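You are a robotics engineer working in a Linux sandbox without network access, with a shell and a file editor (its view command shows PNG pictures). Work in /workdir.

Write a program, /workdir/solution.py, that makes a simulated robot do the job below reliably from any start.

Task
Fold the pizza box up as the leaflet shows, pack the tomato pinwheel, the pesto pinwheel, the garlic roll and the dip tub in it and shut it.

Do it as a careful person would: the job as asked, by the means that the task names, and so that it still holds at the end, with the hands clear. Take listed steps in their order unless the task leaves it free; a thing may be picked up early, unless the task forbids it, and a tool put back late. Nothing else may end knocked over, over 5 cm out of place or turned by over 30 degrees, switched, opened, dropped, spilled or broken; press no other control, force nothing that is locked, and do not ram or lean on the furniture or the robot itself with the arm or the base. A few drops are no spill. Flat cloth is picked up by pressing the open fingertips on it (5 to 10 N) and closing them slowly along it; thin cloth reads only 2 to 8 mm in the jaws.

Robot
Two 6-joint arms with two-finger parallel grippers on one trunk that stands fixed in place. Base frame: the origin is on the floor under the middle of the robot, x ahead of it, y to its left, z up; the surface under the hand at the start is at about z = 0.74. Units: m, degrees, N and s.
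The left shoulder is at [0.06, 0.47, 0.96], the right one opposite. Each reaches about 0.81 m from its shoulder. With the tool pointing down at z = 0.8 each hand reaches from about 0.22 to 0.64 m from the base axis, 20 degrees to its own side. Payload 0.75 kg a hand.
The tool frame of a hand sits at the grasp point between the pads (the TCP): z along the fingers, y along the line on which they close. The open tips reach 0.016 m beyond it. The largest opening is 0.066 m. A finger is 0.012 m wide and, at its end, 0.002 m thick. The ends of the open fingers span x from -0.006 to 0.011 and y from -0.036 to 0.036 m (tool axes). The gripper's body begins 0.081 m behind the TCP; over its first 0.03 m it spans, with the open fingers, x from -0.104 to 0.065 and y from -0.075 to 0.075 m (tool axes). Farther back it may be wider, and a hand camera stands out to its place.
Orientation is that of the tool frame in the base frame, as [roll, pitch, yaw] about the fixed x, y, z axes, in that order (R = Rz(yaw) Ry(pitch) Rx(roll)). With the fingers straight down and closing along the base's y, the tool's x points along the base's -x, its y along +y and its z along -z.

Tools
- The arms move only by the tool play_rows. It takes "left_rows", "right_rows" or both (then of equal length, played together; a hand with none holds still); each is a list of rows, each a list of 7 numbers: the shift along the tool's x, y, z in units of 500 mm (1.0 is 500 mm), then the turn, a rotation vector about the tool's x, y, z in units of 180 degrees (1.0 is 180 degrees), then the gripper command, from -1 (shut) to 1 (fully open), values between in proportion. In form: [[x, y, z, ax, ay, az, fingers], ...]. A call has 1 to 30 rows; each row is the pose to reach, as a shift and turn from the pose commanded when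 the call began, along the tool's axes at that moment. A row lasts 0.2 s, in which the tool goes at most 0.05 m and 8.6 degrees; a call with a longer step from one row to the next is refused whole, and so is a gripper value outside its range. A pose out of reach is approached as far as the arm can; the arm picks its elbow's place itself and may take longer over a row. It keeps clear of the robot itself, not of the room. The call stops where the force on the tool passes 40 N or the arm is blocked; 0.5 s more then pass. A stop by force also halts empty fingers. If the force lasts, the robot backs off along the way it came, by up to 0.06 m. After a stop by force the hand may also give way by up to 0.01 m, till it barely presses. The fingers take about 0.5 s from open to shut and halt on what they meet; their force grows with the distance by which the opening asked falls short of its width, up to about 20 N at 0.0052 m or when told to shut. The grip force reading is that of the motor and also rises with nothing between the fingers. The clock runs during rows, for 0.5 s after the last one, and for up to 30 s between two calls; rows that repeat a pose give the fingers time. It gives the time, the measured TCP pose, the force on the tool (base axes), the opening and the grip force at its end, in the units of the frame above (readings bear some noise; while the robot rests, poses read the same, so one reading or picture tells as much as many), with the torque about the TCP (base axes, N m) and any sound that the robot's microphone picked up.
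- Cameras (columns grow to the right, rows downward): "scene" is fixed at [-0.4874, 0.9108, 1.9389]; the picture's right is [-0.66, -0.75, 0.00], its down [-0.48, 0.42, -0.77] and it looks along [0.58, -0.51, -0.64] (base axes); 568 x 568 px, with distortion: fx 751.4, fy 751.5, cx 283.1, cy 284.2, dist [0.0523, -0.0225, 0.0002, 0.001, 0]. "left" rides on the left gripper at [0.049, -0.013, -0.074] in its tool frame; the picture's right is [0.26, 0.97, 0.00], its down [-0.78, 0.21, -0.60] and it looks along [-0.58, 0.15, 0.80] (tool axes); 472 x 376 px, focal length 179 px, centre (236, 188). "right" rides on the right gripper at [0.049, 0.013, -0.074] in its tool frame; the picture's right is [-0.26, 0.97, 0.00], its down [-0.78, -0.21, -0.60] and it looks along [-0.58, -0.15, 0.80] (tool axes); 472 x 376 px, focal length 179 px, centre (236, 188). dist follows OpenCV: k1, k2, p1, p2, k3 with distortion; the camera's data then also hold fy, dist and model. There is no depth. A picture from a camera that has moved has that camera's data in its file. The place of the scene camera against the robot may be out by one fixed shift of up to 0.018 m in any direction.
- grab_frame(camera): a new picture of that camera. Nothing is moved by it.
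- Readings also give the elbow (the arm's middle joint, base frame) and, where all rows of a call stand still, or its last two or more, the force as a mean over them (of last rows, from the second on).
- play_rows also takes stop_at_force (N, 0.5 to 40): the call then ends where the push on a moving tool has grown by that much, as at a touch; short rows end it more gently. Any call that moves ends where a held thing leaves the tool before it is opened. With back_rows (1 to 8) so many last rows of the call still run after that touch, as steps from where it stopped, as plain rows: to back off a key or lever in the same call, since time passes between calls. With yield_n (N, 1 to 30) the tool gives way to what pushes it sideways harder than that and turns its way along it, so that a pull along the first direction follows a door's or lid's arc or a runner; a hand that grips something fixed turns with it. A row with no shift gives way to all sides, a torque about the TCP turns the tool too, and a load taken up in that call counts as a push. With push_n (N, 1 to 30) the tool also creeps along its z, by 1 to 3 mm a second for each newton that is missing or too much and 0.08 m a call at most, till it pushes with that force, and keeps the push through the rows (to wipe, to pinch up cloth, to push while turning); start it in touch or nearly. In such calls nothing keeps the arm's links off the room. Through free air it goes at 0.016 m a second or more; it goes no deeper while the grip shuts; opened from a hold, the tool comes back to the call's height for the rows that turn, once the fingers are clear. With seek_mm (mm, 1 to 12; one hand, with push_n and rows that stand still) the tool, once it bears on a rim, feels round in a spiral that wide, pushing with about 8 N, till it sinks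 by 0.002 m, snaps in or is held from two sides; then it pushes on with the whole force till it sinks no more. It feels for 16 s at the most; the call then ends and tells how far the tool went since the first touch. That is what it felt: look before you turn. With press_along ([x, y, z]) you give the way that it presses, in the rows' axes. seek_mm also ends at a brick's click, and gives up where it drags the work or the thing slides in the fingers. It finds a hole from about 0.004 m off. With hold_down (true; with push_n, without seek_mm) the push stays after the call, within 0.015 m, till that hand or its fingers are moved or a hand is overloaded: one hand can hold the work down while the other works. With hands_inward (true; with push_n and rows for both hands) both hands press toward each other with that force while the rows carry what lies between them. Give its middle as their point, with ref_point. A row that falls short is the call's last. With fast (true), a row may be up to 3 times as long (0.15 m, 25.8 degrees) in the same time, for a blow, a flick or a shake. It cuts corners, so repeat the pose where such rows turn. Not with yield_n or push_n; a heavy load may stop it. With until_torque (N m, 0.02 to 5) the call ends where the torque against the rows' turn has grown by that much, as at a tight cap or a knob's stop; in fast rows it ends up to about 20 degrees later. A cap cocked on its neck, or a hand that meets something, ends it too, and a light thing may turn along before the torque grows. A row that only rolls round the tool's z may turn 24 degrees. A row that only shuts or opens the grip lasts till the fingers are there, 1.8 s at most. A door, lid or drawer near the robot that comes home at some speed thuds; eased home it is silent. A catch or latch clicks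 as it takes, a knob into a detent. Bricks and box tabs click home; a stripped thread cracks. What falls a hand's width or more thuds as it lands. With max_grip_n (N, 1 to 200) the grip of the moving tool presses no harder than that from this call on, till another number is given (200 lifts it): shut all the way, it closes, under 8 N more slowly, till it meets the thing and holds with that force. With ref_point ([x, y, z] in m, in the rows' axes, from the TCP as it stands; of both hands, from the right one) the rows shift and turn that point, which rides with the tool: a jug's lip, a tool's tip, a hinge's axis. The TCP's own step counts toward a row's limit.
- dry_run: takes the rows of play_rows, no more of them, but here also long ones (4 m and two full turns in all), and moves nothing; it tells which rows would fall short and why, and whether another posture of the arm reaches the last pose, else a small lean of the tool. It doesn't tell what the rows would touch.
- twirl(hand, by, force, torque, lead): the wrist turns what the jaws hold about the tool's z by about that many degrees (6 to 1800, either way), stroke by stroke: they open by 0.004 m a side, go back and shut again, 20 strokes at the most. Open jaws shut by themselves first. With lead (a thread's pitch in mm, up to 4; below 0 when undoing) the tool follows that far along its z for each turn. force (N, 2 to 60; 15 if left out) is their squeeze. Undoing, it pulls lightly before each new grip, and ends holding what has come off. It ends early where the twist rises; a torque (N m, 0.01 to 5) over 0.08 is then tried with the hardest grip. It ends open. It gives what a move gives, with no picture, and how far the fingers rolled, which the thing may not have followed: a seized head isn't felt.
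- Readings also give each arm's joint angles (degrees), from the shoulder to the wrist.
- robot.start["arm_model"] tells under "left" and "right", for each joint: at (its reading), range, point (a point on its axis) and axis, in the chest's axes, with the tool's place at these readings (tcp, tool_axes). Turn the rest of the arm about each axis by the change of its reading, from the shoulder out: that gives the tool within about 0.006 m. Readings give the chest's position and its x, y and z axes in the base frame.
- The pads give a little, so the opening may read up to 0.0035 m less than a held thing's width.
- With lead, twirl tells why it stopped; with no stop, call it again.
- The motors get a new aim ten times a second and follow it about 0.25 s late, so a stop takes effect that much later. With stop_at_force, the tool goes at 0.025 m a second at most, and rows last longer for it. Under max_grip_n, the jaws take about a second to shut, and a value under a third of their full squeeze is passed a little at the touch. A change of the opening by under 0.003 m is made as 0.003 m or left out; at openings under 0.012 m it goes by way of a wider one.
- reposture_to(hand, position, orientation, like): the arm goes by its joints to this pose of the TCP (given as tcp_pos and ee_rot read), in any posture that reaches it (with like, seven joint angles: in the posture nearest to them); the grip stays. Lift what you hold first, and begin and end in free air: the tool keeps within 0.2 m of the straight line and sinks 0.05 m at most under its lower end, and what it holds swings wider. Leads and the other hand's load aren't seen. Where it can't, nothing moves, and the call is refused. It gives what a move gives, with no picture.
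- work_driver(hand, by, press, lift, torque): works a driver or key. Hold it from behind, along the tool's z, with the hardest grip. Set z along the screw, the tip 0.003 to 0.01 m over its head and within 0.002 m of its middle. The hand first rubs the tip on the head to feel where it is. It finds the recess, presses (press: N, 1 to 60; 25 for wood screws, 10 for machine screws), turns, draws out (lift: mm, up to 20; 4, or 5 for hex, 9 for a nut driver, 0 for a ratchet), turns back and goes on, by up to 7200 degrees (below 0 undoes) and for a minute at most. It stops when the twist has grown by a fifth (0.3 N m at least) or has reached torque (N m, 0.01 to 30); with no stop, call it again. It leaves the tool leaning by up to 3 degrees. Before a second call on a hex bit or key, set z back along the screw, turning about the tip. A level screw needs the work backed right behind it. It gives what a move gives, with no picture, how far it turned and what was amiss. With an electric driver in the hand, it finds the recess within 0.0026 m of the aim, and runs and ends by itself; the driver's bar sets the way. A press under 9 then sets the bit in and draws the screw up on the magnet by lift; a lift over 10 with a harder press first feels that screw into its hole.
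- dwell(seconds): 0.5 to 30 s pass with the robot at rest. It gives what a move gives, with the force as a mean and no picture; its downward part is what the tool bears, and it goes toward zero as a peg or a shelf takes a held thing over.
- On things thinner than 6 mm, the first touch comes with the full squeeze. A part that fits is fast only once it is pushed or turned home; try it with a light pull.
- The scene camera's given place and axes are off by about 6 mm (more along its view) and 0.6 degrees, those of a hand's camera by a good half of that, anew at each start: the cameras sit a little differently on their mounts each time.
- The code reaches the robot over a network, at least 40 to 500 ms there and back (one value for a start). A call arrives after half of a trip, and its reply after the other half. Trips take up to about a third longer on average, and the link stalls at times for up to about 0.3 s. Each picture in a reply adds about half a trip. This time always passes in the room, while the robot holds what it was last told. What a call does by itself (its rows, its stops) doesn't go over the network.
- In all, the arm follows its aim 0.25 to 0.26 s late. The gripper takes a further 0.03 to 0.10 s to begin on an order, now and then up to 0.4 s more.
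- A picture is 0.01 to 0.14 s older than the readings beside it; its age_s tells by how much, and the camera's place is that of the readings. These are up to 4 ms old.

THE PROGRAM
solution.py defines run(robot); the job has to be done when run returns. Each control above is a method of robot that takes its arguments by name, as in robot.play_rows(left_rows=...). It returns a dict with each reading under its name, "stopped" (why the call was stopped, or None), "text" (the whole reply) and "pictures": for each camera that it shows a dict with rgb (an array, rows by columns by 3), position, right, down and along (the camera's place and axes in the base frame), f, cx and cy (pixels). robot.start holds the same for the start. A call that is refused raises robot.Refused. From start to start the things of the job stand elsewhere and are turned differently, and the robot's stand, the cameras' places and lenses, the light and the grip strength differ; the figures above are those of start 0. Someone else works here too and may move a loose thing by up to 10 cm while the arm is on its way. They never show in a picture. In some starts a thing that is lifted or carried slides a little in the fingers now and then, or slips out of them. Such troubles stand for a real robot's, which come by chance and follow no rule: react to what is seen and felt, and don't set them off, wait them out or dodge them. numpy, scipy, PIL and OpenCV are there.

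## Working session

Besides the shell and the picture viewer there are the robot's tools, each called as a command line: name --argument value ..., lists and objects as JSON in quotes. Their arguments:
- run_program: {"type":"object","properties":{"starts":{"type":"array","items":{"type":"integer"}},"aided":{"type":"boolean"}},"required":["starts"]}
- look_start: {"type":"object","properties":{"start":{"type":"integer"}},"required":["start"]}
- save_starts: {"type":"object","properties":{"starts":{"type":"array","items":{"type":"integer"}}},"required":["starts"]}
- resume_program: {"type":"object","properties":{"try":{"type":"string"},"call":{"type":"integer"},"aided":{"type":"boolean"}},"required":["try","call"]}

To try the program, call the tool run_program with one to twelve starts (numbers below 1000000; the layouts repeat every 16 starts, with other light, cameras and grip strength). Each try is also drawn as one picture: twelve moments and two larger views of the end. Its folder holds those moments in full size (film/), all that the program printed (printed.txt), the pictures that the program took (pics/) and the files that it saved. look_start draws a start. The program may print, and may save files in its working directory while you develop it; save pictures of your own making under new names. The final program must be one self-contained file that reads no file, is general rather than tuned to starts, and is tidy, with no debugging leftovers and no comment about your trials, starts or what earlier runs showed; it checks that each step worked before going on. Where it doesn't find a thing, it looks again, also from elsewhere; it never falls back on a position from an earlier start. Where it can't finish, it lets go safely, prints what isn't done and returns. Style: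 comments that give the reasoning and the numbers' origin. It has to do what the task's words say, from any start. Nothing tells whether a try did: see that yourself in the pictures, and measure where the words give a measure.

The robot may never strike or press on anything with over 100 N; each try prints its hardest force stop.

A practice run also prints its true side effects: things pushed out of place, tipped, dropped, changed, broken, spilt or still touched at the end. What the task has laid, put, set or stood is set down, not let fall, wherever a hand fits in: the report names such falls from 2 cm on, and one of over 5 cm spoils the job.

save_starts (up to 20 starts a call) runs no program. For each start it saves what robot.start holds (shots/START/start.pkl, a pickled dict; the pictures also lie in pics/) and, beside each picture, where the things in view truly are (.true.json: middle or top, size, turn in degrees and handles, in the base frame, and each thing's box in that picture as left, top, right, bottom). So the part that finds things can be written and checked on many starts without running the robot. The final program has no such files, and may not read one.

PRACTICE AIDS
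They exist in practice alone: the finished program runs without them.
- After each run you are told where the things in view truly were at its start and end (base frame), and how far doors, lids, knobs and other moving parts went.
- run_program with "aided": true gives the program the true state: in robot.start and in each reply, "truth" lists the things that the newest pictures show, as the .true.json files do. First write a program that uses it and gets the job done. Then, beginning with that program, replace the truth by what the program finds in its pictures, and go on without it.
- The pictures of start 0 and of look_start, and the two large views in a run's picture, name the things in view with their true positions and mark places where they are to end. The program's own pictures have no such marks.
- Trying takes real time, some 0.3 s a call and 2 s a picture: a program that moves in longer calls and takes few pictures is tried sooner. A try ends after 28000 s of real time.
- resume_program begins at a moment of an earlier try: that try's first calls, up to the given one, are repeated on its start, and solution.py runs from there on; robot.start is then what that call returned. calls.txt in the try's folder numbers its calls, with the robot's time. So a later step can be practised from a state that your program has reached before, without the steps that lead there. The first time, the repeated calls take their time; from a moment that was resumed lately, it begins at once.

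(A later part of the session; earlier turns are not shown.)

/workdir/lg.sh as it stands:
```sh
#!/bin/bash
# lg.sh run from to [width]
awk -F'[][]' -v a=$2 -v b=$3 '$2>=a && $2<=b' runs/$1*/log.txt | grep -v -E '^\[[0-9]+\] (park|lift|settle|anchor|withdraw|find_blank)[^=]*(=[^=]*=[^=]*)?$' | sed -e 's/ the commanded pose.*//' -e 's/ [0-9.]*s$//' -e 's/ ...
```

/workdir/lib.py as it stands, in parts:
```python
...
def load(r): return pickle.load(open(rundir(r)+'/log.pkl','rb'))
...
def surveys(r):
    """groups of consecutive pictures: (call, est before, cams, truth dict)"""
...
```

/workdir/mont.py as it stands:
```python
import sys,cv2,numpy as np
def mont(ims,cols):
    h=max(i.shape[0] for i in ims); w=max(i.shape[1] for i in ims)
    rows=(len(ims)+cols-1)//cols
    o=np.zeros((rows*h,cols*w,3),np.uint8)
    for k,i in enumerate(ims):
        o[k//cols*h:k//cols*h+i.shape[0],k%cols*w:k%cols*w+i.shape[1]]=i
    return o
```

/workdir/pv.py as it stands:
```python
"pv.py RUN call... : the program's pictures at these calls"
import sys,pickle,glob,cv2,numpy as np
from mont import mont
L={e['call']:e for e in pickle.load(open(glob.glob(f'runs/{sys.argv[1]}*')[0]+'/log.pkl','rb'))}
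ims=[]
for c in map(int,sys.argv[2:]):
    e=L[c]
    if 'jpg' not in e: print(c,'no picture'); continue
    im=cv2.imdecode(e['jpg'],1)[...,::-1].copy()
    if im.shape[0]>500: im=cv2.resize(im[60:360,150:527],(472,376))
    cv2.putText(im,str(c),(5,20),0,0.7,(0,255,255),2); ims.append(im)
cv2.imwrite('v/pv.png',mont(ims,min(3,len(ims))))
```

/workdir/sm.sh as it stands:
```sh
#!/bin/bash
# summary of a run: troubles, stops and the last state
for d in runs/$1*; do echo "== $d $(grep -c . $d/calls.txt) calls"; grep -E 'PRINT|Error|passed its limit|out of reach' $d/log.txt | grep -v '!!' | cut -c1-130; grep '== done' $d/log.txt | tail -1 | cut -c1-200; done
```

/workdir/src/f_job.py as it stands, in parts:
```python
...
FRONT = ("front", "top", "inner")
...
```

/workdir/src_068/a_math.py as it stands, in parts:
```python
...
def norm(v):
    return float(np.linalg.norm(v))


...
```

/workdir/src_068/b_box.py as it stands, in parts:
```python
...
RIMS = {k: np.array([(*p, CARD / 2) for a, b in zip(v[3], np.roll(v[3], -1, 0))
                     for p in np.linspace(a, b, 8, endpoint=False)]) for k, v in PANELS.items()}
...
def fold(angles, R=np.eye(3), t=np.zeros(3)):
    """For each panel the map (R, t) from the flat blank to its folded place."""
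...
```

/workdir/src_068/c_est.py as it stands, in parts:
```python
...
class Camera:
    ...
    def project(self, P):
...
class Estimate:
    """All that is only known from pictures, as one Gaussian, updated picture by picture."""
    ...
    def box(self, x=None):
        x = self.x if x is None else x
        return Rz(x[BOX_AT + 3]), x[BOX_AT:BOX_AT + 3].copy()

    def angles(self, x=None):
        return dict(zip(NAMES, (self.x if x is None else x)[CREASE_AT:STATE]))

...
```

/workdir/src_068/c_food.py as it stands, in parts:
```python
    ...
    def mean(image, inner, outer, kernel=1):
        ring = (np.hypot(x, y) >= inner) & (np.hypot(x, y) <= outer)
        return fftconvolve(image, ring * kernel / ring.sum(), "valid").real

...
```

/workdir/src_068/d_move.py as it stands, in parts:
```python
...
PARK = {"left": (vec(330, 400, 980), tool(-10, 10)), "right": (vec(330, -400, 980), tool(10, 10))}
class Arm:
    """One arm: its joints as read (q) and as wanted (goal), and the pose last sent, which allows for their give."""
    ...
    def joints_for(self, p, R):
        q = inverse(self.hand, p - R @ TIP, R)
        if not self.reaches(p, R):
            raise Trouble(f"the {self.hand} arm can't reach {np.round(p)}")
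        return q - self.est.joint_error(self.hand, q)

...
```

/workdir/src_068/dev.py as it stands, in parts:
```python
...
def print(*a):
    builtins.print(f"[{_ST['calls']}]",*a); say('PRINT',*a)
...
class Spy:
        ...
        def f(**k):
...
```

```bash
cd /workdir && cut -c1-330 runs/078_start1103/log.txt; ./lg.sh 078_start1106 172 225 190; ./sm.sh 078 | grep -v 'done\|folded'
```

```text
[1] anchor<withdraw pizza=[462,-59,741,-8] tomat=[397,281,764,0] pesto=[471,328,764,0] garli=[513,251,767,0] dipt=[585,299,767,0] 
[2] withdraw<withdraw l1 w=66.0 F=3  
[3] anchor<park  
[4] park<withdraw r30 w=66.0 F=7  !! stopped in row 30 (right hand): the arm was blocked; the commanded pose is now the measured one ['stopped in row 30 (right hand): the arm was blocked; the commanded pose is now the measured one'] 
[5] anchor<withdraw  
[6] withdraw<withdraw l1 w=66.0 F=3  
[7] anchor<withdraw  
[8] withdraw<withdraw r1 w=66.0 F=11  
[9] park<withdraw r30 w=66.0 F=2  !! stopped in row 30 (right hand): the arm was blocked; the commanded pose is now the measured one ['stopped in row 30 (right hand): the arm was blocked; the commanded pose is now the measured one'] 
[9] PRINT Not done: finding the blank, the far side, the near side, the near back ear, the far back ear, the near front ear, the far front ear, raising the front wall, locking the front wall, floating the lid, the near wing, the far wing, the flap, packing the tomato pinwheel, packing the pesto pinwheel, packing the garlic roll,
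[172]    survey est [ 411.4 -119.4   15. ] err [ 5.4 -2.4  0. ] fbe=90/94 near=74/80 nbe=90/94
[173] pitch<raise_front r8 w=1.9 F=11 pizza=[407,-120,762,15] far=85 
[174] get_under<raise_front l11 w=65.9 F=8  
[175] pitch<raise_front r8 w=1.9 F=21 pizza=[406,-121,741,15] front=6 top=3 
[176] raise_front<noisy l30 w=65.9 F=14 nfe=88 front=83 top=8 inner=7 ffe=89 far=88 
[177] raise_front<noisy l1 w=65.9 F=14 front=86 
[178] raise_front<noisy l25 w=65.9 F=10 nfe=83 front=42 top=1 inner=1 ffe=85 
[181]    survey est [ 411.7 -119.6   15.1] err [ 3.7  0.4 -0.9] fbe=90/94 near=75/79 nbe=90/94
[182] == done raising the front wall t 448.6 front=42 far=88 ffe=85 fbe=94 near=79 nfe=83 nbe=94
[182] OFFSET locking the front wall [-2.6  1.5  0.8]
[183] carry<lock_front r8 w=1.9 F=12 pizza=[379,-84,742,15] 
[184] upright<lock_front r3 w=1.9 F=4  
[187]    survey est [384.9 -85.7  15.1] err [ 4.9 -0.7  0.1] fbe=90/94 near=75/79 nbe=90/94
[188] roll_front<lock_front l5 w=65.9 F=9  
[189] roll_front<lock_front l30 w=65.6 F=10 front=75 ffe=89 
[190] roll_front<lock_front l14 w=65.9 F=14 nfe=104 near=87 front=91 top=77 inner=12 ffe=99 
[191] roll_front<lock_front l9 w=44.8 F=11 nfe=92 near=90 top=98 inner=18 ffe=90 
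[192] roll_front<lock_front l4 w=30.5 F=2 inner=45 !! stopped in row 4 (left hand): the held thing left the tool;
[195] seat_tabs<lock_front l10 w=8.6 F=13 top=70 inner=110 
[196] seat_tabs<lock_front l8 w=10.8 F=18  
[197] seat_tabs<lock_front l7 w=8.4 F=24 top=80 inner=100 !! None ['heard: click, click'] click, click
[198] seat_tabs<lock_front l13 w=30.5 F=5  
[201]    survey est [385.  -85.6  15. ] err [ 4.  -1.6 -0. ] front=55/90 top=55/81 inner=25/98 ffe=84/90 fbe=90/94 near=75/89 nfe=83/90 nbe=90/94
[201] PRINT locking the front wall: the front wall has sprung back
[205] OFFSET locking the front wall [-0.9 -2.9 -0.6]
[208]    survey est [385.  -85.8  14.6] err [ 4.  -1.8 -0.4] top=85/81 inner=94/98 ffe=84/90 fbe=90/94 near=75/89 nfe=83/90 nbe=89/94
[209] pinch<grip_far r22 w=37.8 F=9  
[212]    survey est [385.  -85.7  14.6] err [ 4.  -1.7 -0.4] front=86/90 inner=93/98 ffe=84/90 fbe=90/94 near=75/89 nfe=84/90 nbe=89/94
[213] pinch<grip_far r12 w=1.9 F=3  
[214] carry<lock_front r2 w=1.9 F=9  
[215] upright<lock_front r3 w=1.9 F=13  
[218]    survey est [383.9 -86.3  15.2] err [ 4.9 -1.3  0.2] front=86/90 inner=93/98 ffe=84/90 fbe=90/94 near=75/89 nfe=83/90 nbe=89/94
[221]    survey est [383.6 -86.1  15.2] err [ 4.6 -1.1  0.2] front=53/90 top=30/81 inner=10/98 ffe=82/90 fbe=90/94 near=75/89 nfe=84/90 nbe=88/94
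[221] PRINT locking the front wall: the front wall has sprung back
[223] withdraw<withdraw r14 w=21.9 F=6 fbe=84 
[225] OFFSET locking the front wall [-1.  -2.8  0.1]
== runs/078_start1100 408 calls
== runs/078_start1101 398 calls
== runs/078_start1102 412 calls
== runs/078_start1103 9 calls
== runs/078_start1104 414 calls
== runs/078_start1105 415 calls
== runs/078_start1106 265 calls
[201] PRINT locking the front wall: the front wall has sprung back
[221] PRINT locking the front wall: the front wall has sprung back
[241] PRINT locking the front wall: the front wall has sprung back
[261] PRINT locking the front wall: the front wall has sprung back
== runs/078_start1107 415 calls
```

View /workdir/runs/078_start1103/film.png

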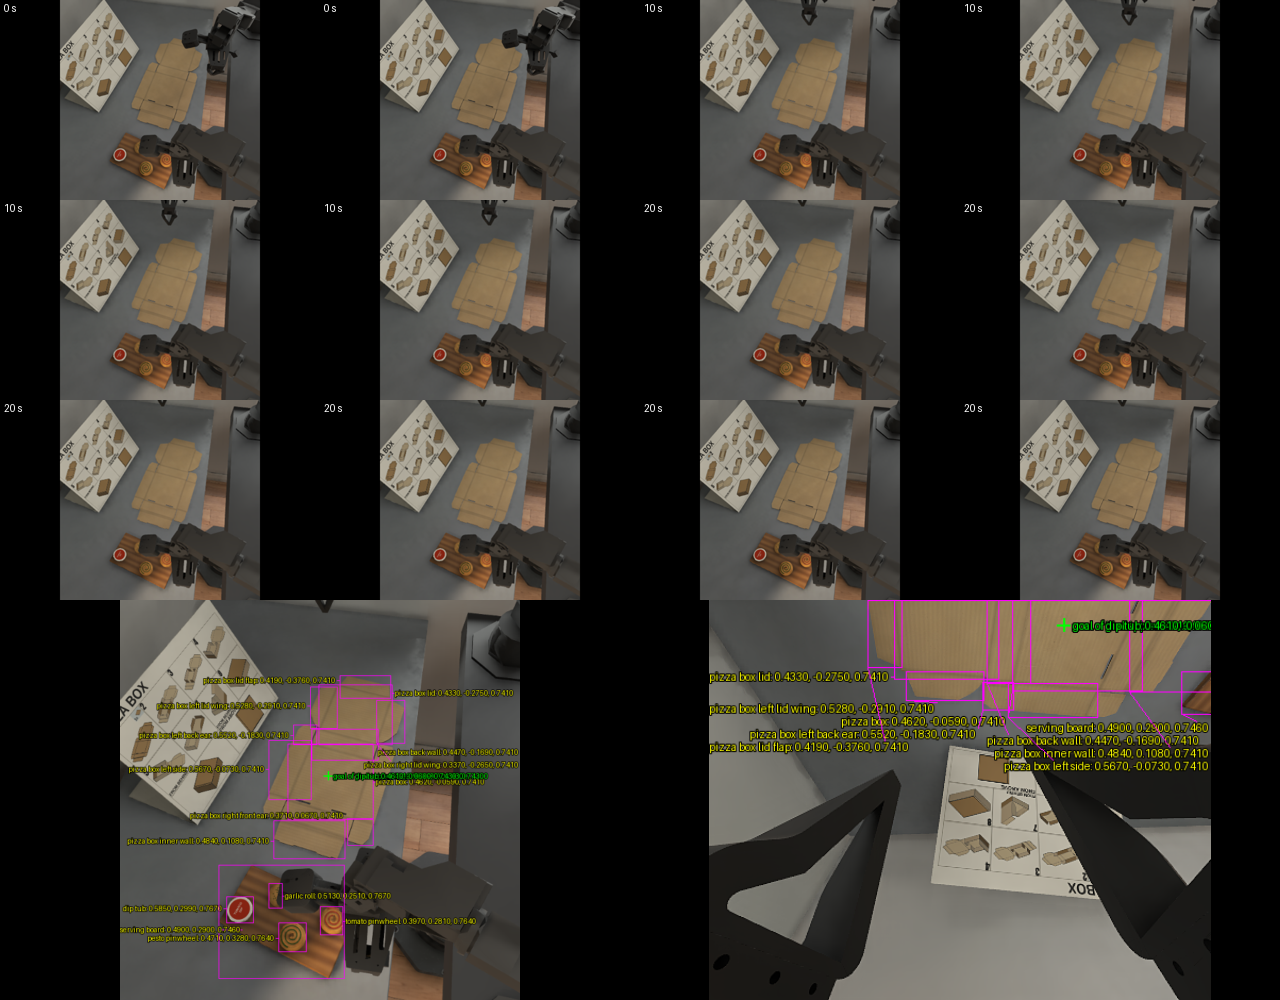

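```bash
cd /workdir && OMP_NUM_THREADS=1 python3 - <<'E'
from lib import *
for e in load('078_start1103'):
    print(e['call'],e['fn'],e['time'],e['right_tcp_pos'],e['right_ee_rot'],e['right_joint angles'],'F',e['right_force'],'goal',e['arm']['right'][0], e['arm']['right'][2][0])
    for k in e:
        if 'right' in k and k.split('_')[0]!='right': print('    ',k,e[k])
for r in ('078_start1100','078_start1101','078_start1102','078_start1104','078_start1105','078_start1106','078_start1107'):
    L=load(r); print(r,L[0]['right_tcp_pos'],L[0]['right_joint angles'],L[0]['left_tcp_pos'],L[0]['left_joint angles'])
print(Arm('right',e,Estimate()).joints_for(*PARK['right']))
E
sed -n 1,157p src/a_math.py | sed -n '40,125p'
```

```text
1 reposture_to 0.8 [0.291, 0.0016, 1.0509] [-178.3, -0.8, -180.0] [63.9, 50.4, 0.0, 10.7, 0.0, 120.8, 63.9] F [-0.4, -0.7, -0.9] goal [ 63.9  50.   11.    0.1 120.7  63.9] [ 289.3   -1.1 1069.1]
2 play_rows 1.6 [0.291, 0.0016, 1.0508] [-178.3, -0.8, -180.0] [63.9, 50.4, 0.0, 10.7, 0.0, 120.8, 63.9] F [0.2, -1.2, -1.1] goal [ 63.9  50.   11.    0.1 120.7  63.9] [ 289.3   -1.1 1069.1]
3 reposture_to 2.5 [0.291, 0.0015, 1.0506] [-178.2, -0.8, 180.0] [63.9, 50.3, 0.0, 11.0, 0.0, 120.7, 63.9] F [-0.1, 1.3, -1.5] goal [ 15.2 -20.2 123.6  -1.   66.7   5.5] [ 289.3   -1.1 1069.1]
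4 play_rows 9.6 [0.4738, -0.1719, 1.0888] [-179.8, 1.4, -174.7] [36.1, 50.8, 0.0, 1.1, -1.1, 127.1, 30.1] F [-5.0, -3.2, -3.9] goal [ 15.2 -20.2 123.6  -1.   66.7   5.5] [ 355.3 -369.4 1027.2]
     right joints allow a turn about the tool's z of [0.0, 0.0]
     stopped in row 30 (right hand) the arm was blocked; the commanded pose is now the measured one
5 reposture_to 10.4 [0.4738, -0.1719, 1.0888] [-179.8, 1.4, -174.7] [36.1, 50.8, 0.0, 1.1, -1.1, 127.1, 30.1] F [-5.6, -3.2, -3.8] goal [ 36.1  40.7  21.6  -1.  116.6  30.4] [ 471.1 -173.8 1103.9]
6 play_rows 11.1 [0.4738, -0.1719, 1.0887] [-179.7, 1.4, -174.7] [36.1, 50.8, 0.0, 1.1, -1.1, 127.1, 30.1] F [-5.1, -2.9, -3.3] goal [ 36.1  40.7  21.6  -1.  116.6  30.4] [ 471.1 -173.8 1103.9]
7 reposture_to 12.3 [0.4749, -0.1707, 1.0867] [-179.5, 1.0, -174.6] [36.1, 48.9, 0.0, 5.7, -1.1, 124.9, 30.1] F [3.3, 2.8, 1.7] goal [ 36.2  40.8  21.4  -1.1 116.8  30.4] [ 471.1 -173.8 1103.9]
8 play_rows 13.1 [0.4719, -0.173, 1.0978] [179.9, 2.0, -174.7] [36.1, 48.7, 0.0, 3.5, -1.1, 126.1, 30.1] F [6.6, 5.0, 7.2] goal [ 36.2  40.8  21.4  -1.1 116.8  30.4] [ 471.1 -173.8 1103.8]
     right joints allow a turn about the tool's z of [140.0, -200.0]
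9 play_rows 20.3 [0.5158, -0.2504, 1.1048] [179.7, 3.0, -172.5] [26.0, 48.8, 0.0, 1.5, -0.9, 126.8, 17.9] F [1.7, 0.4, 1.6] goal [ 15.2 -20.2 123.6  -1.   66.7   5.5] [ 329.5 -400.4 1002.8]
     right joints allow a turn about the tool's z of [0.0, 0.0]
     stopped in row 30 (right hand) the arm was blocked; the commanded pose is now the measured one
078_start1100 [0.2901, 0.0067, 0.9936] [64.3, 38.8, 0.0, 44.2, -0.1, 97.9, 64.2] [0.3598, 0.2907, 1.0001] [30.9, -0.3, 0.0, 101.9, -0.1, 79.1, 30.9]
078_start1101 [0.2888, 0.0119, 0.9443] [64.6, 39.5, 0.0, 52.3, 0.1, 89.1, 64.4] [0.3654, 0.3696, 0.9931] [18.2, -5.2, 0.0, 109.0, 0.0, 76.8, 18.1]
078_start1102 [0.3508, -0.0443, 0.9825] [55.6, 34.4, 0.0, 54.0, 0.1, 92.5, 55.4] [0.452, 0.3776, 1.0467] [13.3, 8.9, 0.0, 81.3, -0.1, 90.5, 13.1]
078_start1104 [0.29, -0.0086, 1.0605] [63.5, 40.5, 0.0, 27.9, 0.1, 112.6, 63.3] [0.3709, 0.3468, 1.0273] [21.7, -3.9, 0.0, 100.9, -0.2, 83.7, 21.7]
078_start1105 [0.2889, 0.0106, 0.9442] [64.5, 39.2, 0.0, 52.9, 0.0, 88.8, 64.4] [0.3186, 0.3321, 1.0487] [28.1, -12.1, 0.0, 105.5, 0.0, 87.1, 28.0]
078_start1106 [0.289, 0.0064, 0.944] [64.3, 38.2, 0.0, 54.7, 0.0, 88.1, 64.2] [0.3581, 0.4202, 1.0335] [9.5, -10.2, 0.0, 106.5, 0.0, 84.2, 9.3]
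078_start1107 [0.2889, 0.0186, 0.9448] [64.9, 41.1, 0.0, 49.3, 0.0, 90.3, 64.7] [0.3681, 0.3236, 1.0685] [25.4, -2.9, 0.0, 91.9, 0.1, 91.9, 25.2]
[ 15.2 -20.2 123.6  -1.   66.7   5.5]
def Rx(a):
    return turn([a, 0, 0])


def Ry(a):
    return turn([0, a, 0])


def Rz(a):
    return turn([0, 0, a])


def vec(*a):
    return np.array(a, float)


def norm(v):
    return float(np.linalg.norm(v))


def unit(v):
    return np.asarray(v, float) / norm(v)


def cos(a):
    return np.cos(np.radians(a))


def sin(a):
    return np.sin(np.radians(a))


def atan2(y, x):
    return np.degrees(np.arctan2(y, x))


def wrap(a):
    return (a + 180) % 360 - 180


class Trouble(Exception):
    """A step did not come out as it should."""


# ---------------------------------------------------------------- the arm

# Link lengths from robot.start["arm_model"], with all joints turned back to zero.
UPPER = vec(59.55, 0, 300)
FORE = 300.0
WRIST_TO_TCP = 199.7
DOWN = np.diag([-1.0, 1.0, -1.0])
SHOULDER = {"left": vec(60, 470, 960), "right": vec(60, -470, 960)}


def forward(hand, q):
    """TCP, tool axes and the six joints' axes and points."""
    s = SHOULDER[hand]
    R0 = Rz(q[0])
    elbow = s + R0 @ Ry(q[1]) @ UPPER
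    R2 = R0 @ Ry(q[1] + q[2])
    wrist = elbow + R2[:, 2] * FORE
    R3 = R2 @ Rz(q[3])
    R = R3 @ Ry(q[4]) @ Rz(q[5])
    axes = np.array([UP, R0[:, 1], R0[:, 1], R2[:, 2], R3[:, 1], R[:, 2]])
    return wrist + R[:, 2] * WRIST_TO_TCP, R, axes, np.array([s, s, elbow, wrist, wrist, wrist])


def inverse(hand, p, R):
    """The joints for a tool pose (elbow up, wrist bent down), or None out of reach."""
    w = p - R[:, 2] * WRIST_TO_TCP - SHOULDER[hand]
    a, skew = norm(UPPER), atan2(UPPER[0], UPPER[2])
    c = (w @ w - a * a - FORE * FORE) / (2 * a * FORE)
    if c > 0.9995:
        return None
    bend = np.degrees(np.arccos(c))
    q0 = atan2(w[1], w[0])
    q1 = atan2(np.hypot(w[0], w[1]), w[2]) - atan2(FORE * sin(bend), a + FORE * c) - skew
    M = (Rz(q0) @ Ry(q1 + bend + skew)).T @ R
    q4 = np.degrees(np.arccos(np.clip(M[2, 2], -1, 1)))
    return vec(q0, q1, bend + skew, atan2(M[1, 2], M[0, 2]), q4, atan2(M[2, 1], -M[2, 0]))


def weight_torque(hand, q):
    """Rough torque of the arm's own weight on each joint (N m): three lumps, upper arm to hand."""
    _, R, axes, at = forward(hand, q)
    torque = np.zeros(6)
```

```bash
cd /workdir && python3 pv.py 078_start1106 199 200 201 206 207 208 219 220 221; sed -n '/def choose/,/def [a-z_]*(self/p' src/c_est.py | head -5; grep -n 'def ' src/c_est.py
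```

```text
    def choose(self, cams, options):
        """Of some sets of crease angles, the one whose outline covers most card and least table.

        A rim as wide as the estimate's error, 2.5 mm, doesn't count against any. The first set is
        the expected one, and stands unless another is better by 500 square mm."""
7:    def __init__(self, name, pic, q=None):
24:    def hide(self, spheres):
33:    def project(self, P):
43:    def sample(self, image, u, outside=np.nan):
64:    def __init__(self):
67:    def forget(self):
75:    def joint_error(self, hand, q, x=None):
79:    def box(self, x=None):
83:    def angles(self, x=None):
86:    def panels(self, x=None):
89:    def reset(self, i, value, spread):
94:    def expect(self, name, angle, spread):
97:    def shaken(self, shift, yaw):
101:    def moved(self, x, y, yaw, spread):
105:    def seat(self, cam, x):
128:    def place(self, cam):
132:    def rims(self, cam, x):
147:    def crossings(cam, panels, P):
160:    def fit_fingers(self, cam):
176:    def search(self, cams, span, turns, gain=0.06):
201:    def apparent(self, cam):
207:    def aim_scene(self, cam, apparent):
213:    def choose(self, cams, options):
235:    def update(self, cam, rounds=7):
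```

View /workdir/v/pv.png

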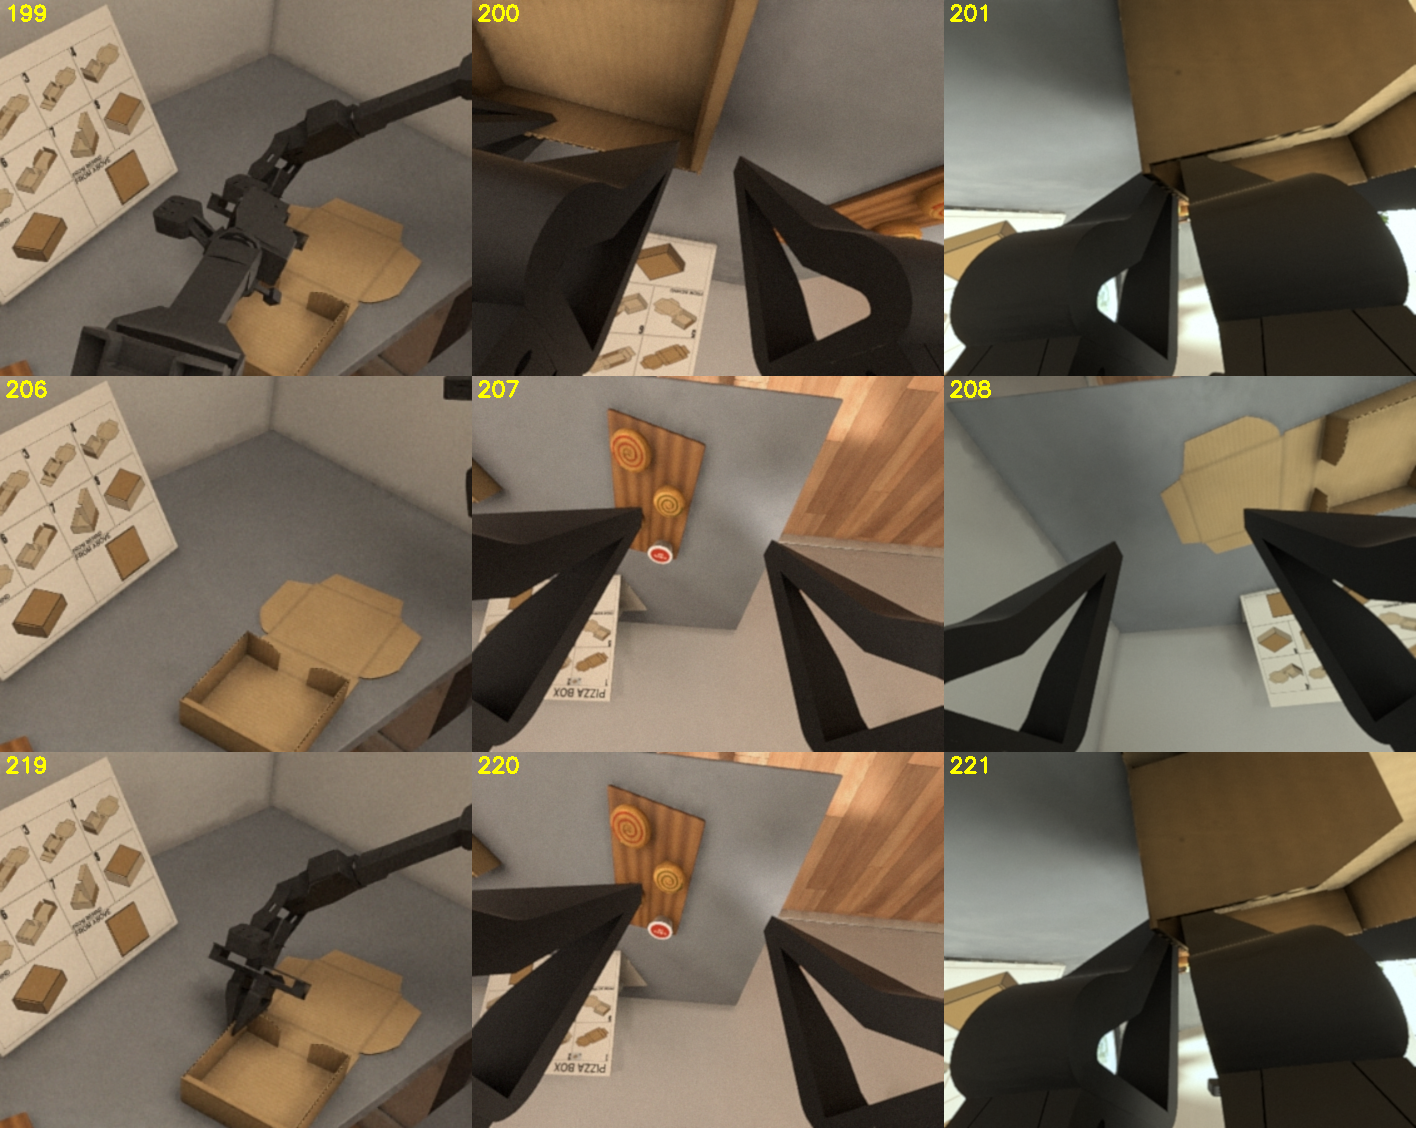

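```bash
cd /workdir && cat src/c_est.py
```

```text
# ---------------------------------------------------------------- seeing


class Camera:
    """A picture with the place it was taken from."""

    def __init__(self, name, pic, q=None):
        self.name, self.q = name, q
        self.given = (np.array(pic["position"]) * 1000, np.array([pic["right"], pic["down"], pic["along"]]).T)
        self.p, self.R = self.given
        self.f = vec(pic["f"], pic.get("fy", pic["f"]))
        self.centre = vec(pic["cx"], pic["cy"]) - 0.5
        self.dist = np.array(pic["dist"]) if "dist" in pic else None
        im = cv2.GaussianBlur(np.asarray(pic["rgb"], np.float32), (0, 0), 0.7)
        self.light, self.brown = im.mean(2), im[..., 0] - im[..., 2]
        # Log ratios of the colours don't change in a shadow. The grey table gives the colour cast.
        red, green, blue = np.log(im + 4).transpose(2, 0, 1)
        grey = (abs(red - blue) < 0.2) & (self.light > 60)
        self.warm, self.red = (c - (np.median(c[grey]) if grey.any() else 0) for c in (red - blue, red - green))
        # 1 for card (warm 0.53, red 0.2), -1 for grey, 0 for wood (red 0.37) and for the black robot.
        self.card = np.where(self.warm > 0.27, (self.red < 0.3) & (self.light > 25), -1.0 * (self.light > 62))
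        self.card = self.card.astype(np.float32)

    def hide(self, spheres):
        """Leave out what lies behind an arm, whose shiny parts would pass for table."""
        depth = (spheres[:, :3] - self.p) @ self.R[:, 2]
        behind = np.zeros(self.card.shape, np.uint8)
        for u, r, d in zip(self.project(spheres[:, :3]), spheres[:, 3], depth):
            if d > 1.5 * r:
                cv2.circle(behind, np.clip(u, -9999, 9999).astype(int).tolist(), int(1.25 * r * self.f[0] / d), 1, -1)
        self.card[(behind > 0) & (self.card < 0)] = 0

    def project(self, P):
        Q = (P - self.p) @ self.R
        x = Q[..., :2] / np.maximum(Q[..., 2:], 1.0)
        if self.dist is not None:
            k1, k2, p1, p2, k3 = self.dist
            r2, a, b = np.minimum((x * x).sum(-1, keepdims=True), 1), x[..., :1], x[..., 1:]
            x = x * (1 + r2 * (k1 + r2 * (k2 + r2 * k3))) + np.concatenate(
                [2 * p1 * a * b + p2 * (r2 + 2 * a * a), p1 * (r2 + 2 * b * b) + 2 * p2 * a * b], -1)
        return x * self.f + self.centre

    def sample(self, image, u, outside=np.nan):
        return map_coordinates(image, [u[..., 1], u[..., 0]], order=1, cval=outside)


# Layout of the estimate: for each arm 6 joint offsets, 2 flexes under weight and the camera's seat
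# (shift, turn); the scene camera's seat; the box's x, y, table height and yaw; one angle a crease.
ARM_AT = {"left": 0, "right": 14}
SCENE_AT, BOX_AT, CREASE_AT = 28, 34, 38
STATE = CREASE_AT + len(NAMES)
# From this angle on a crease can stand against the table like a cut edge.
SHARP_CREASE = 50
# Three straight edges of each open fingertip, in tool axes: a point, the next one, and one inside the finger.
FINGER_EDGES = np.array([[(a + d * k) * side, (a + d * (k + 0.02)) * side, vec(2.5, 36, 4) * side]
                         for a, d in ((vec(-2.5, 33, 16), vec(9.8, 0, 0)), (vec(7.3, 35.1, 16), vec(4.2, 8.4, -20)),
                                      (vec(-2.5, 33, 16), vec(-6, 1.6, -20)))
                         for k in (0.15, 0.3, 0.5, 0.7, 0.85) for side in (vec(1, 1, 1), vec(1, -1, 1))])


class Estimate:
    """All that is only known from pictures, as one Gaussian, updated picture by picture."""

    def __init__(self):
        self.forget()

    def forget(self):
        """The spreads cover the stated errors: 2 to 6 degrees at the tool, up to 18 mm for the scene camera."""
        arm = [0.8, 0.5, 0.5, 2.2, 1.3, 3.0, 0.05, 0.1, 3, 3, 3, 0.4, 0.4, 0.4]
        spread = vec(*arm, *arm, 12, 12, 12, 0.7, 0.7, 0.7, 20, 20, 0.5, 4, *[0.02] * len(NAMES))
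        self.x, self.C = np.zeros(STATE), np.diag(spread ** 2)
        # The search for the blank starts from the middle of the table between the arms.
        self.x[BOX_AT:BOX_AT + 3] = 470, 0, TABLE

    def joint_error(self, hand, q, x=None):
        x = (self.x if x is None else x)[ARM_AT[hand]:]
        return x[:6] + vec(0, x[6], x[7], 0, 0, 0) * weight_torque(hand, q)

    def box(self, x=None):
        x = self.x if x is None else x
        return Rz(x[BOX_AT + 3]), x[BOX_AT:BOX_AT + 3].copy()

    def angles(self, x=None):
        return dict(zip(NAMES, (self.x if x is None else x)[CREASE_AT:STATE]))

    def panels(self, x=None):
        return fold(self.angles(x), *self.box(x))

    def reset(self, i, value, spread):
        self.x[i] = value
        self.C[i, :] = self.C[:, i] = 0
        self.C[i, i] = spread ** 2

    def expect(self, name, angle, spread):
        self.reset(CREASE_AT + NAMES.index(name), angle, spread)

    def shaken(self, shift, yaw):
        for i, s in ((0, shift), (1, shift), (3, yaw)):
            self.C[BOX_AT + i, BOX_AT + i] += s * s

    def moved(self, x, y, yaw, spread):
        self.x[BOX_AT:BOX_AT + 2], self.x[BOX_AT + 3] = (x, y), yaw
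        self.shaken(spread, spread / 2 + 1)

    def seat(self, cam, x):
        """Put the camera where x says (x[STATE:] is this picture's own small error).

        Returns the screws (index, turn axis, point, shift) by which the entries of x move it."""
        p, R = cam.given
        eye, none = np.eye(3), np.zeros(3)
        if cam.name == "scene":
            i, pivot, frame, screws = SCENE_AT, p, eye, []
        else:
            a = ARM_AT[cam.name]
            p0, R0 = forward(cam.name, cam.q)[:2]
            pivot, frame, axes, at = forward(cam.name, cam.q + self.joint_error(cam.name, cam.q, x))
            p, R, i = pivot + frame @ R0.T @ (p - p0), frame @ R0.T @ R, a + 8
            load = weight_torque(cam.name, cam.q)
            screws = [(a + j, axes[j], at[j], none) for j in range(6)]
            screws += [(a + 5 + j, axes[j] * load[j], at[j], none) for j in (1, 2)]
        for first, axes in ((i, frame), (STATE, eye)):
            p, R = p + axes @ x[first:first + 3], turn(axes @ x[first + 3:first + 6]) @ R
            screws += [(first + j, none, p, axes[:, j]) for j in range(3)]
            screws += [(first + 3 + j, axes[:, j], p, none) for j in range(3)]
        cam.p, cam.R = p, R
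        return screws

    def place(self, cam):
        self.seat(cam, np.r_[self.x, np.zeros(6)])
        return cam

    def rims(self, cam, x):
        """The rim samples on the faces that look toward the camera: places and outward normals."""
        panels = self.panels(x)
        P, N = np.zeros((len(EDGE_PANEL), 3)), np.zeros((len(EDGE_PANEL), 3))
        facing = np.zeros(len(EDGE_PANEL))
        for k, name in enumerate(NAMES):
            R, t = panels[name]
            m = EDGE_PANEL == k
            mid = EDGE_PLACE[m] @ R[:, :2].T + R[:, 2] * CARD / 2 + t
            facing[m] = (cam.p - mid) @ R[:, 2] / np.linalg.norm(cam.p - mid, axis=1)
            P[m] = mid + np.outer(np.sign(facing[m]), R[:, 2] * CARD / 2)
            N[m] = EDGE_NORMAL[m] @ R[:, :2].T
        return panels, P, N, facing

    @staticmethod
    def crossings(cam, panels, P):
        """For the sight line to each point: is card in front of it, is card behind it?"""
        ray = P - cam.p
        depth = np.linalg.norm(ray, axis=1)
        before, behind = np.zeros(len(P), bool), np.zeros(len(P), bool)
        for name, (R, t) in panels.items():
            o, d = (cam.p - t) @ R, ray @ R
            s = (CARD / 2 - o[2]) / np.where(abs(d[:, 2]) < 1e-6, 1e-6, d[:, 2])
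            hit = (s > 0) & inside(PANELS[name][3], o[:2] + s[:, None] * d[:, :2])
            before |= hit & (s * depth < depth - 2)
            behind |= hit & (s * depth >= depth - 2)
        return before, behind

    def fit_fingers(self, cam):
        """The open fingertips in a hand's own picture tell how its camera is shifted on its mount."""
        p, R = forward(cam.name, cam.q)[:2]
        cam.p, cam.R = cam.given
        shift, light = np.zeros(3), np.log(cam.light + 10)
        for step, count in ((1, 11), (0.25, 4)):
            shifts = shift + step * np.array(list(product(range(-count, count + 1), repeat=3)))
            u, ahead, within = np.moveaxis(cam.project((FINGER_EDGES - shifts[:, None, None]) @ R.T + p), 2, 0)
            n = (ahead - u)[..., ::-1] * [1, -1]
            n *= np.sign(((u - within) * n).sum(-1, keepdims=True)) / np.linalg.norm(n, axis=-1, keepdims=True)
            contrast = (cam.sample(light, u + n, 0) - cam.sample(light, u - n, 0)).mean(1)
            shift = shifts[contrast.argmax()]
        if contrast.max() > 0.3:
            for k in range(3):
                self.reset(ARM_AT[cam.name] + 8 + k, shift[k], 0.6)

    def search(self, cams, span, turns, gain=0.06):
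        """Try the box at every 4 mm within `span` and at these yaws; move it if it covers card far better there.

        Returns whether it moved, and the share of its area that is now seen on card, summed over the cameras."""
        panels, cell, storey = fold(self.angles()), 4.0, 12.0
        P = np.concatenate([FACES[name] @ R.T + t for name, (R, t) in panels.items()])
        level = np.round((P[:, 2] - 2) / storey).clip(0).astype(int)
        m, n = int(span / cell), int(np.hypot(*P[:, :2].T).max() / cell) + 2
        ticks, (_, c) = np.arange(-m - n, m + n + 1) * cell, self.box()
        maps = np.zeros((level.max() + 1, len(ticks), len(ticks)), np.float32)
        for k, cam in product(set(level), cams):
            grid = np.stack(np.meshgrid(ticks, ticks, 2 + k * storey, indexing="ij"), -1)[:, :, 0] + c
            maps[k] += cam.sample(cam.card, cam.project(grid), 0) * ((grid - cam.p) @ cam.R[:, 2] > 25)
        windows = sliding_window_view(maps, (2 * m + 1, 2 * m + 1), (1, 2))
        yaws = self.x[BOX_AT + 3] + np.r_[0, turns]
        scores = np.array([windows[(level, *(np.round((P @ Rz(yaw).T)[:, :2] / cell).astype(int) + n).T)].mean(0)
                           for yaw in yaws])
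        k, i, j = np.unravel_index(scores.argmax(), scores.shape)
        moved = scores.max() > scores[0, m - 1:m + 2, m - 1:m + 2].max() + gain
        if moved:
            self.reset(BOX_AT, c[0] + (i - m) * cell, 8)
            self.reset(BOX_AT + 1, c[1] + (j - m) * cell, 8)
            self.reset(BOX_AT + 3, wrap(yaws[k]), 3)
        return moved, scores.max()

    def apparent(self, cam):
        """Where this camera alone would put the box."""
        alone = deepcopy(self)
        alone.search([cam], 120, (), gain=0)
        return alone.box()[1]

    def aim_scene(self, cam, apparent):
        """Turn the scene camera so that what it saw at `apparent` lies where the hands found the box."""
        by = np.degrees(np.cross(unit(apparent - cam.p), unit(self.box()[1] - cam.p)))
        for k in range(3):
            self.reset(SCENE_AT + 3 + k, by[k], 0.4)

    def choose(self, cams, options):
        """Of some sets of crease angles, the one whose outline covers most card and least table.

        A rim as wide as the estimate's error, 2.5 mm, doesn't count against any. The first set is
        the expected one, and stands unless another is better by 500 square mm."""
        scores = np.zeros(len(options))
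        scores[0] = 500
        for k, option in enumerate(options):
            panels = fold({**self.angles(), **option}, *self.box())
            outlines = [RIMS[name] @ R.T + t for name, (R, t) in panels.items()]
            for cam in cams:
                covered = np.zeros(cam.card.shape, np.uint8)
                for P in outlines:
                    cv2.fillPoly(covered, [np.clip(cam.project(P) * 4, -40000, 40000).astype(np.int32)], 1, shift=2)
                at = next(iter(option))
                R, t = self.panels()[at]
                pixel = norm(R @ RIMS[at].mean(0) + t - cam.p) / cam.f[0]
                rim = np.ones((2 * round(2.5 / pixel) + 1,) * 2)
                scores[k] += pixel ** 2 * (np.sum(cam.card[cv2.dilate(covered, rim) > 0] > 0)
                                           - np.sum(cam.card[cv2.erode(covered, rim) > 0] < 0))
        return options[scores.argmax()]

    def update(self, cam, rounds=7):
        """Pull the estimate onto the card's edges in a picture. Returns (matched, expected) samples."""
        own = [0.2] * 3 + [0.01] * 3 if cam.name == "scene" else [0.7] * 3 + [0.15] * 3
        prior = np.r_[self.x, np.zeros(6)]
        C = np.zeros((STATE + 6, STATE + 6))
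        C[:STATE, :STATE], C[STATE:, STATE:] = self.C, np.diag(vec(*own) ** 2)
        info, x, wide = np.linalg.inv(C), prior.copy(), C
        level = np.percentile(cam.brown, 92)
        # A crease shows as an edge once it is well folded. It belongs to the later of its two panels.
        cut = (EDGE_BEYOND < 0) | (self.x[CREASE_AT + np.maximum(EDGE_PANEL, EDGE_BEYOND)] > SHARP_CREASE)
        robot = cv2.dilate((cv2.blur(cam.light, (7, 7)) < 48).astype(np.float32), np.ones((5, 5)))
        for k in range(rounds):
            screws = self.seat(cam, x)
            panels, P, N, facing = self.rims(cam, x)
            u = cam.project(P)
            ok = cut & ((P - cam.p) @ cam.R[:, 2] > 25) & (abs(facing) > 0.12)
            ok &= cam.sample(robot, u, 1) == 0
            i = np.flatnonzero(ok)
            before, behind = self.crossings(cam, panels, P[i] + N[i] * 1.5)
            i = i[~before & ~behind]
            P, N, u = P[i], N[i], u[i]
            if len(i) < 8:
                return 0, len(i)
            D = np.stack([cam.project(P + e * 0.1) - u for e in np.eye(3)], -1) * 10
            tangent = np.cross(np.array([panels[n][0][:, 2] for n in NAMES])[EDGE_PANEL[i]], N)
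            n = np.einsum("nij,nj->ni", D, tangent)[:, ::-1] * [1, -1]
            n /= np.linalg.norm(n, axis=1)[:, None] + 1e-9
            n *= np.sign(np.einsum("ni,nij,nj->n", n, D, N))[:, None]
            g = np.einsum("ni,nij->nj", n, D)
            J = np.zeros((len(i), STATE + 6))
            swing = lambda axis, at: (g * np.cross(np.radians(axis), P - at)).sum(1)
            for j, axis, at, shift in screws:
                J[:, j] = -swing(axis, at) - g @ shift
            J[:, BOX_AT:BOX_AT + 3] = g
            J[:, BOX_AT + 3] = swing(UP, x[BOX_AT:BOX_AT + 3])
            for j, name in enumerate(NAMES):
                R, t = panels[name]
                J[:, CREASE_AT + j] = swing(R @ PANELS[name][2], R @ PANELS[name][1] + t) * MOVED_BY[EDGE_PANEL[i], j]
            # Search as far as the doubt that is left; it is narrowed from round to round.
            reach = np.clip(2.5 * np.sqrt(((J @ wide) * J).sum(1)), 2.5, 30)
            s = np.arange(-np.ceil(reach.max()) - 1.5, np.ceil(reach.max()) + 1.6, 0.5)
            line = u[:, None] + s[:, None] * n[:, None]
            profile = cam.sample(cam.brown, line)
            fall, s = np.nan_to_num(profile[:, :-4] - profile[:, 4:]), s[2:-2]
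            fall[cam.sample(robot, line[:, 2:-2], 1) > 0] = 0
            best = np.argmax(fall * np.exp(-0.4 * (s / reach[:, None]) ** 2) * (abs(s) <= reach[:, None]), 1)
            best, row = np.clip(best, 1, len(s) - 2), np.arange(len(i))
            a, b, c = fall[row, best - 1], fall[row, best], fall[row, best + 1]
            miss = s[best] + 0.5 * np.clip((a - c) / (2 * np.minimum(a - 2 * b + c, -1e-6)), -1, 1)
            found = (b > 0.2 * level) & (a > 0) & (c > 0)
            step, scale = np.zeros(STATE + 6), np.maximum(0.6, reach / 5)
            for _ in range(5):
                # Neighbouring samples share their errors, so four of them count as one.
                w = found / (1 + ((miss - J @ step) / scale) ** 2) ** 1.5 / scale ** 2 / 4
                H = info + J.T @ (J * w[:, None])
                step = np.linalg.solve(H, J.T @ (w * miss) + info @ (prior - x))
            x = x + step
            post = np.linalg.inv(H)
            wide = post + C * 0.3 ** (k + 1)
        good = found & (abs(miss - J @ step) < 1.2)
        self.seat(cam, x)
        self.x, self.C = x[:STATE], (post + post.T)[:STATE, :STATE] / 2
        return int(good.sum()), len(i)
```

```bash
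cd /workdir && cat > t21.py <<'E'
from lib import *
S={s[0]:s for s in surveys('078_start1106')}
states=[(89.5,85,94),(42, 0, 0), (52, 30, 10), (52, 55, 25), (52, 45, 50), (52, 32, 70)]
ims=[]
for c in (199,206,219):
    _,est,cams,T=S[c]
    for cam in cams:
        sc=[]
        for st in states:
            option=dict(zip(FRONT,st))
            panels = fold({**est.angles(), **option}, *est.box())
            outlines = [RIMS[name] @ R.T + t for name, (R, t) in panels.items()]
            covered = np.zeros(cam.card.shape, np.uint8)
            for P in outlines: cv2.fillPoly(covered, [np.clip(cam.project(P) * 4, -40000, 40000).astype(np.int32)], 1, shift=2)
            R, t = est.panels()['front']; pixel = norm(R @ RIMS['front'].mean(0) + t - cam.p) / cam.f[0]
            rim = np.ones((2 * round(2.5 / pixel) + 1,) * 2)
            sc.append(pixel ** 2 * (np.sum(cam.card[cv2.dilate(covered, rim) > 0] > 0)- np.sum(cam.card[cv2.erode(covered, rim) > 0] < 0)))
            if c==199 and cam.name!='scene' and st in(states[0],states[3],states[2]):
                im=np.repeat((cam.card[...,None]*90+128).astype(np.uint8),3,2); im[...,2]=covered*255; ims.append(im)
        print(c,cam.name,np.round(np.array(sc)-sc[0]),'min depth',min(((P-cam.p)@cam.R[:,2]).min() for P in outlines).round())
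cv2.imwrite('v/pv.png',mont(ims,3))
E
OMP_NUM_THREADS=1 python3 t21.py
```

```text
199 scene [    0. -1300.   -33.   -33.   -33.   -33.] min depth 860.0
199 left [     0. -16197. -10345.  -4192.  -4366.  -4562.] min depth -31.0
199 right [   0. 3125. 7342. 7216. 5208. 3875.] min depth -225.0
206 scene [    0. -3414.  -259.  -118.   -88.   -83.] min depth 860.0
206 left [  0. -15. 189.  76.  83.  68.] min depth 169.0
206 right [0. 0. 0. 0. 0. 0.] min depth 171.0Traceback (most recent call last):
  File "/workdir/t21.py", line 6, in <module>
    _,est,cams,T=S[c]
                 ~^^^
KeyError: 219
```

View /workdir/v/pv.png

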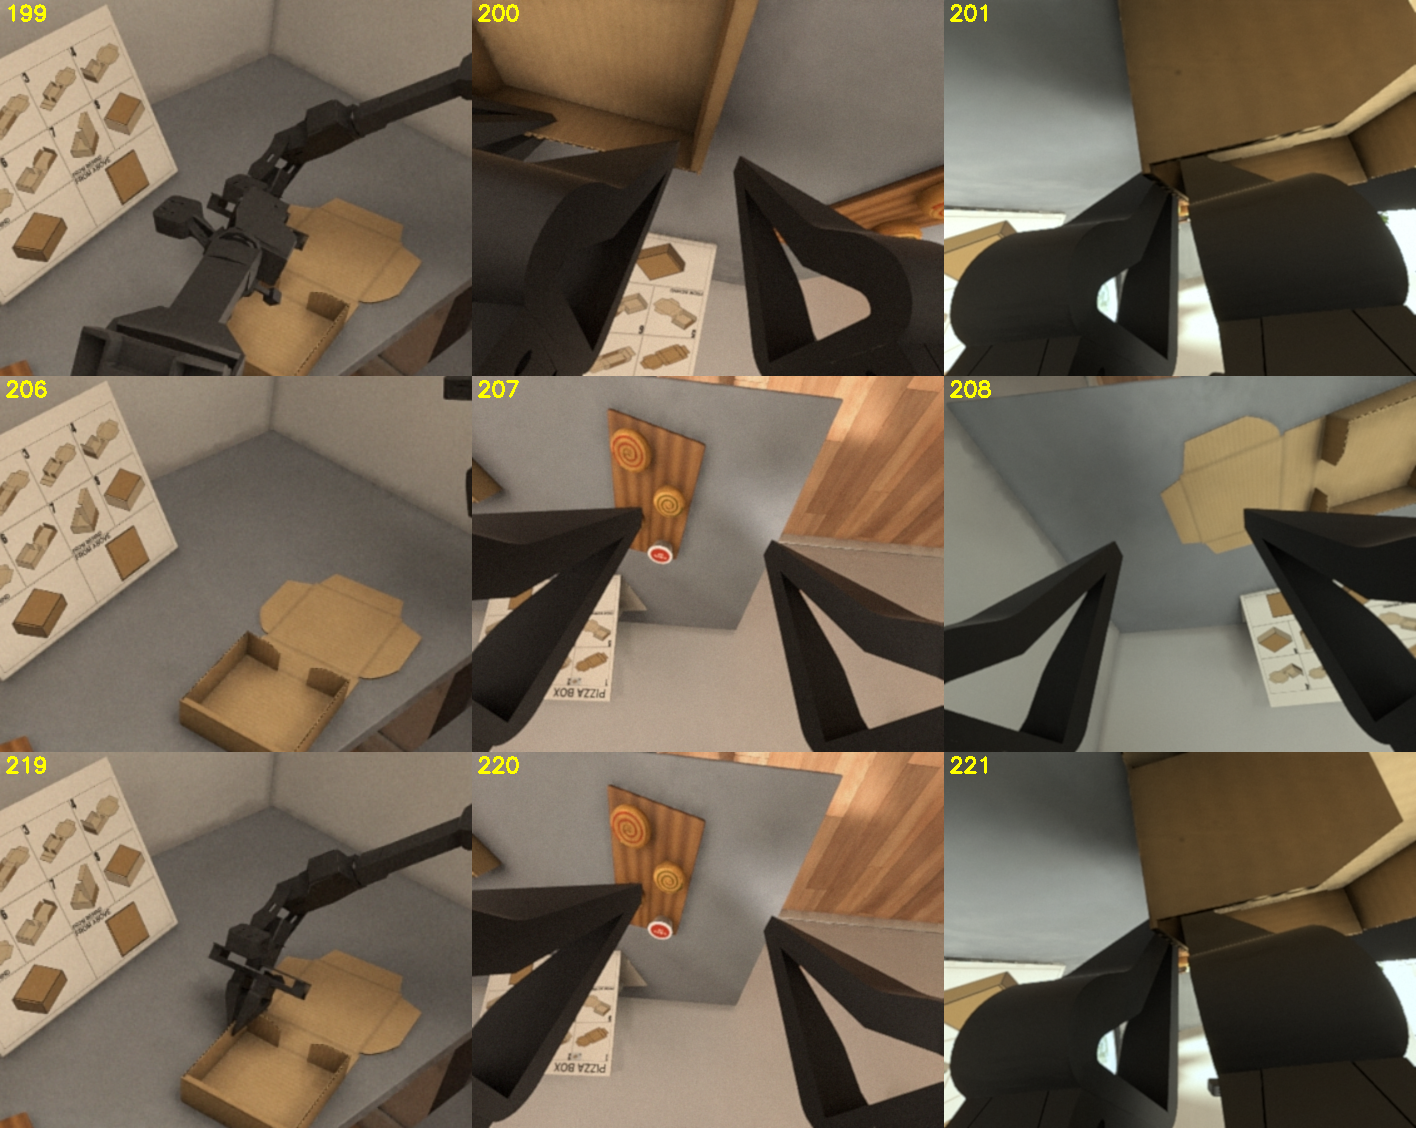

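```bash
cd /workdir && sed -i 's/for c in (199,206,219)/for c in (199,)/' t21.py && OMP_NUM_THREADS=1 python3 t21.py >/dev/null
```

```text
(no output)
```

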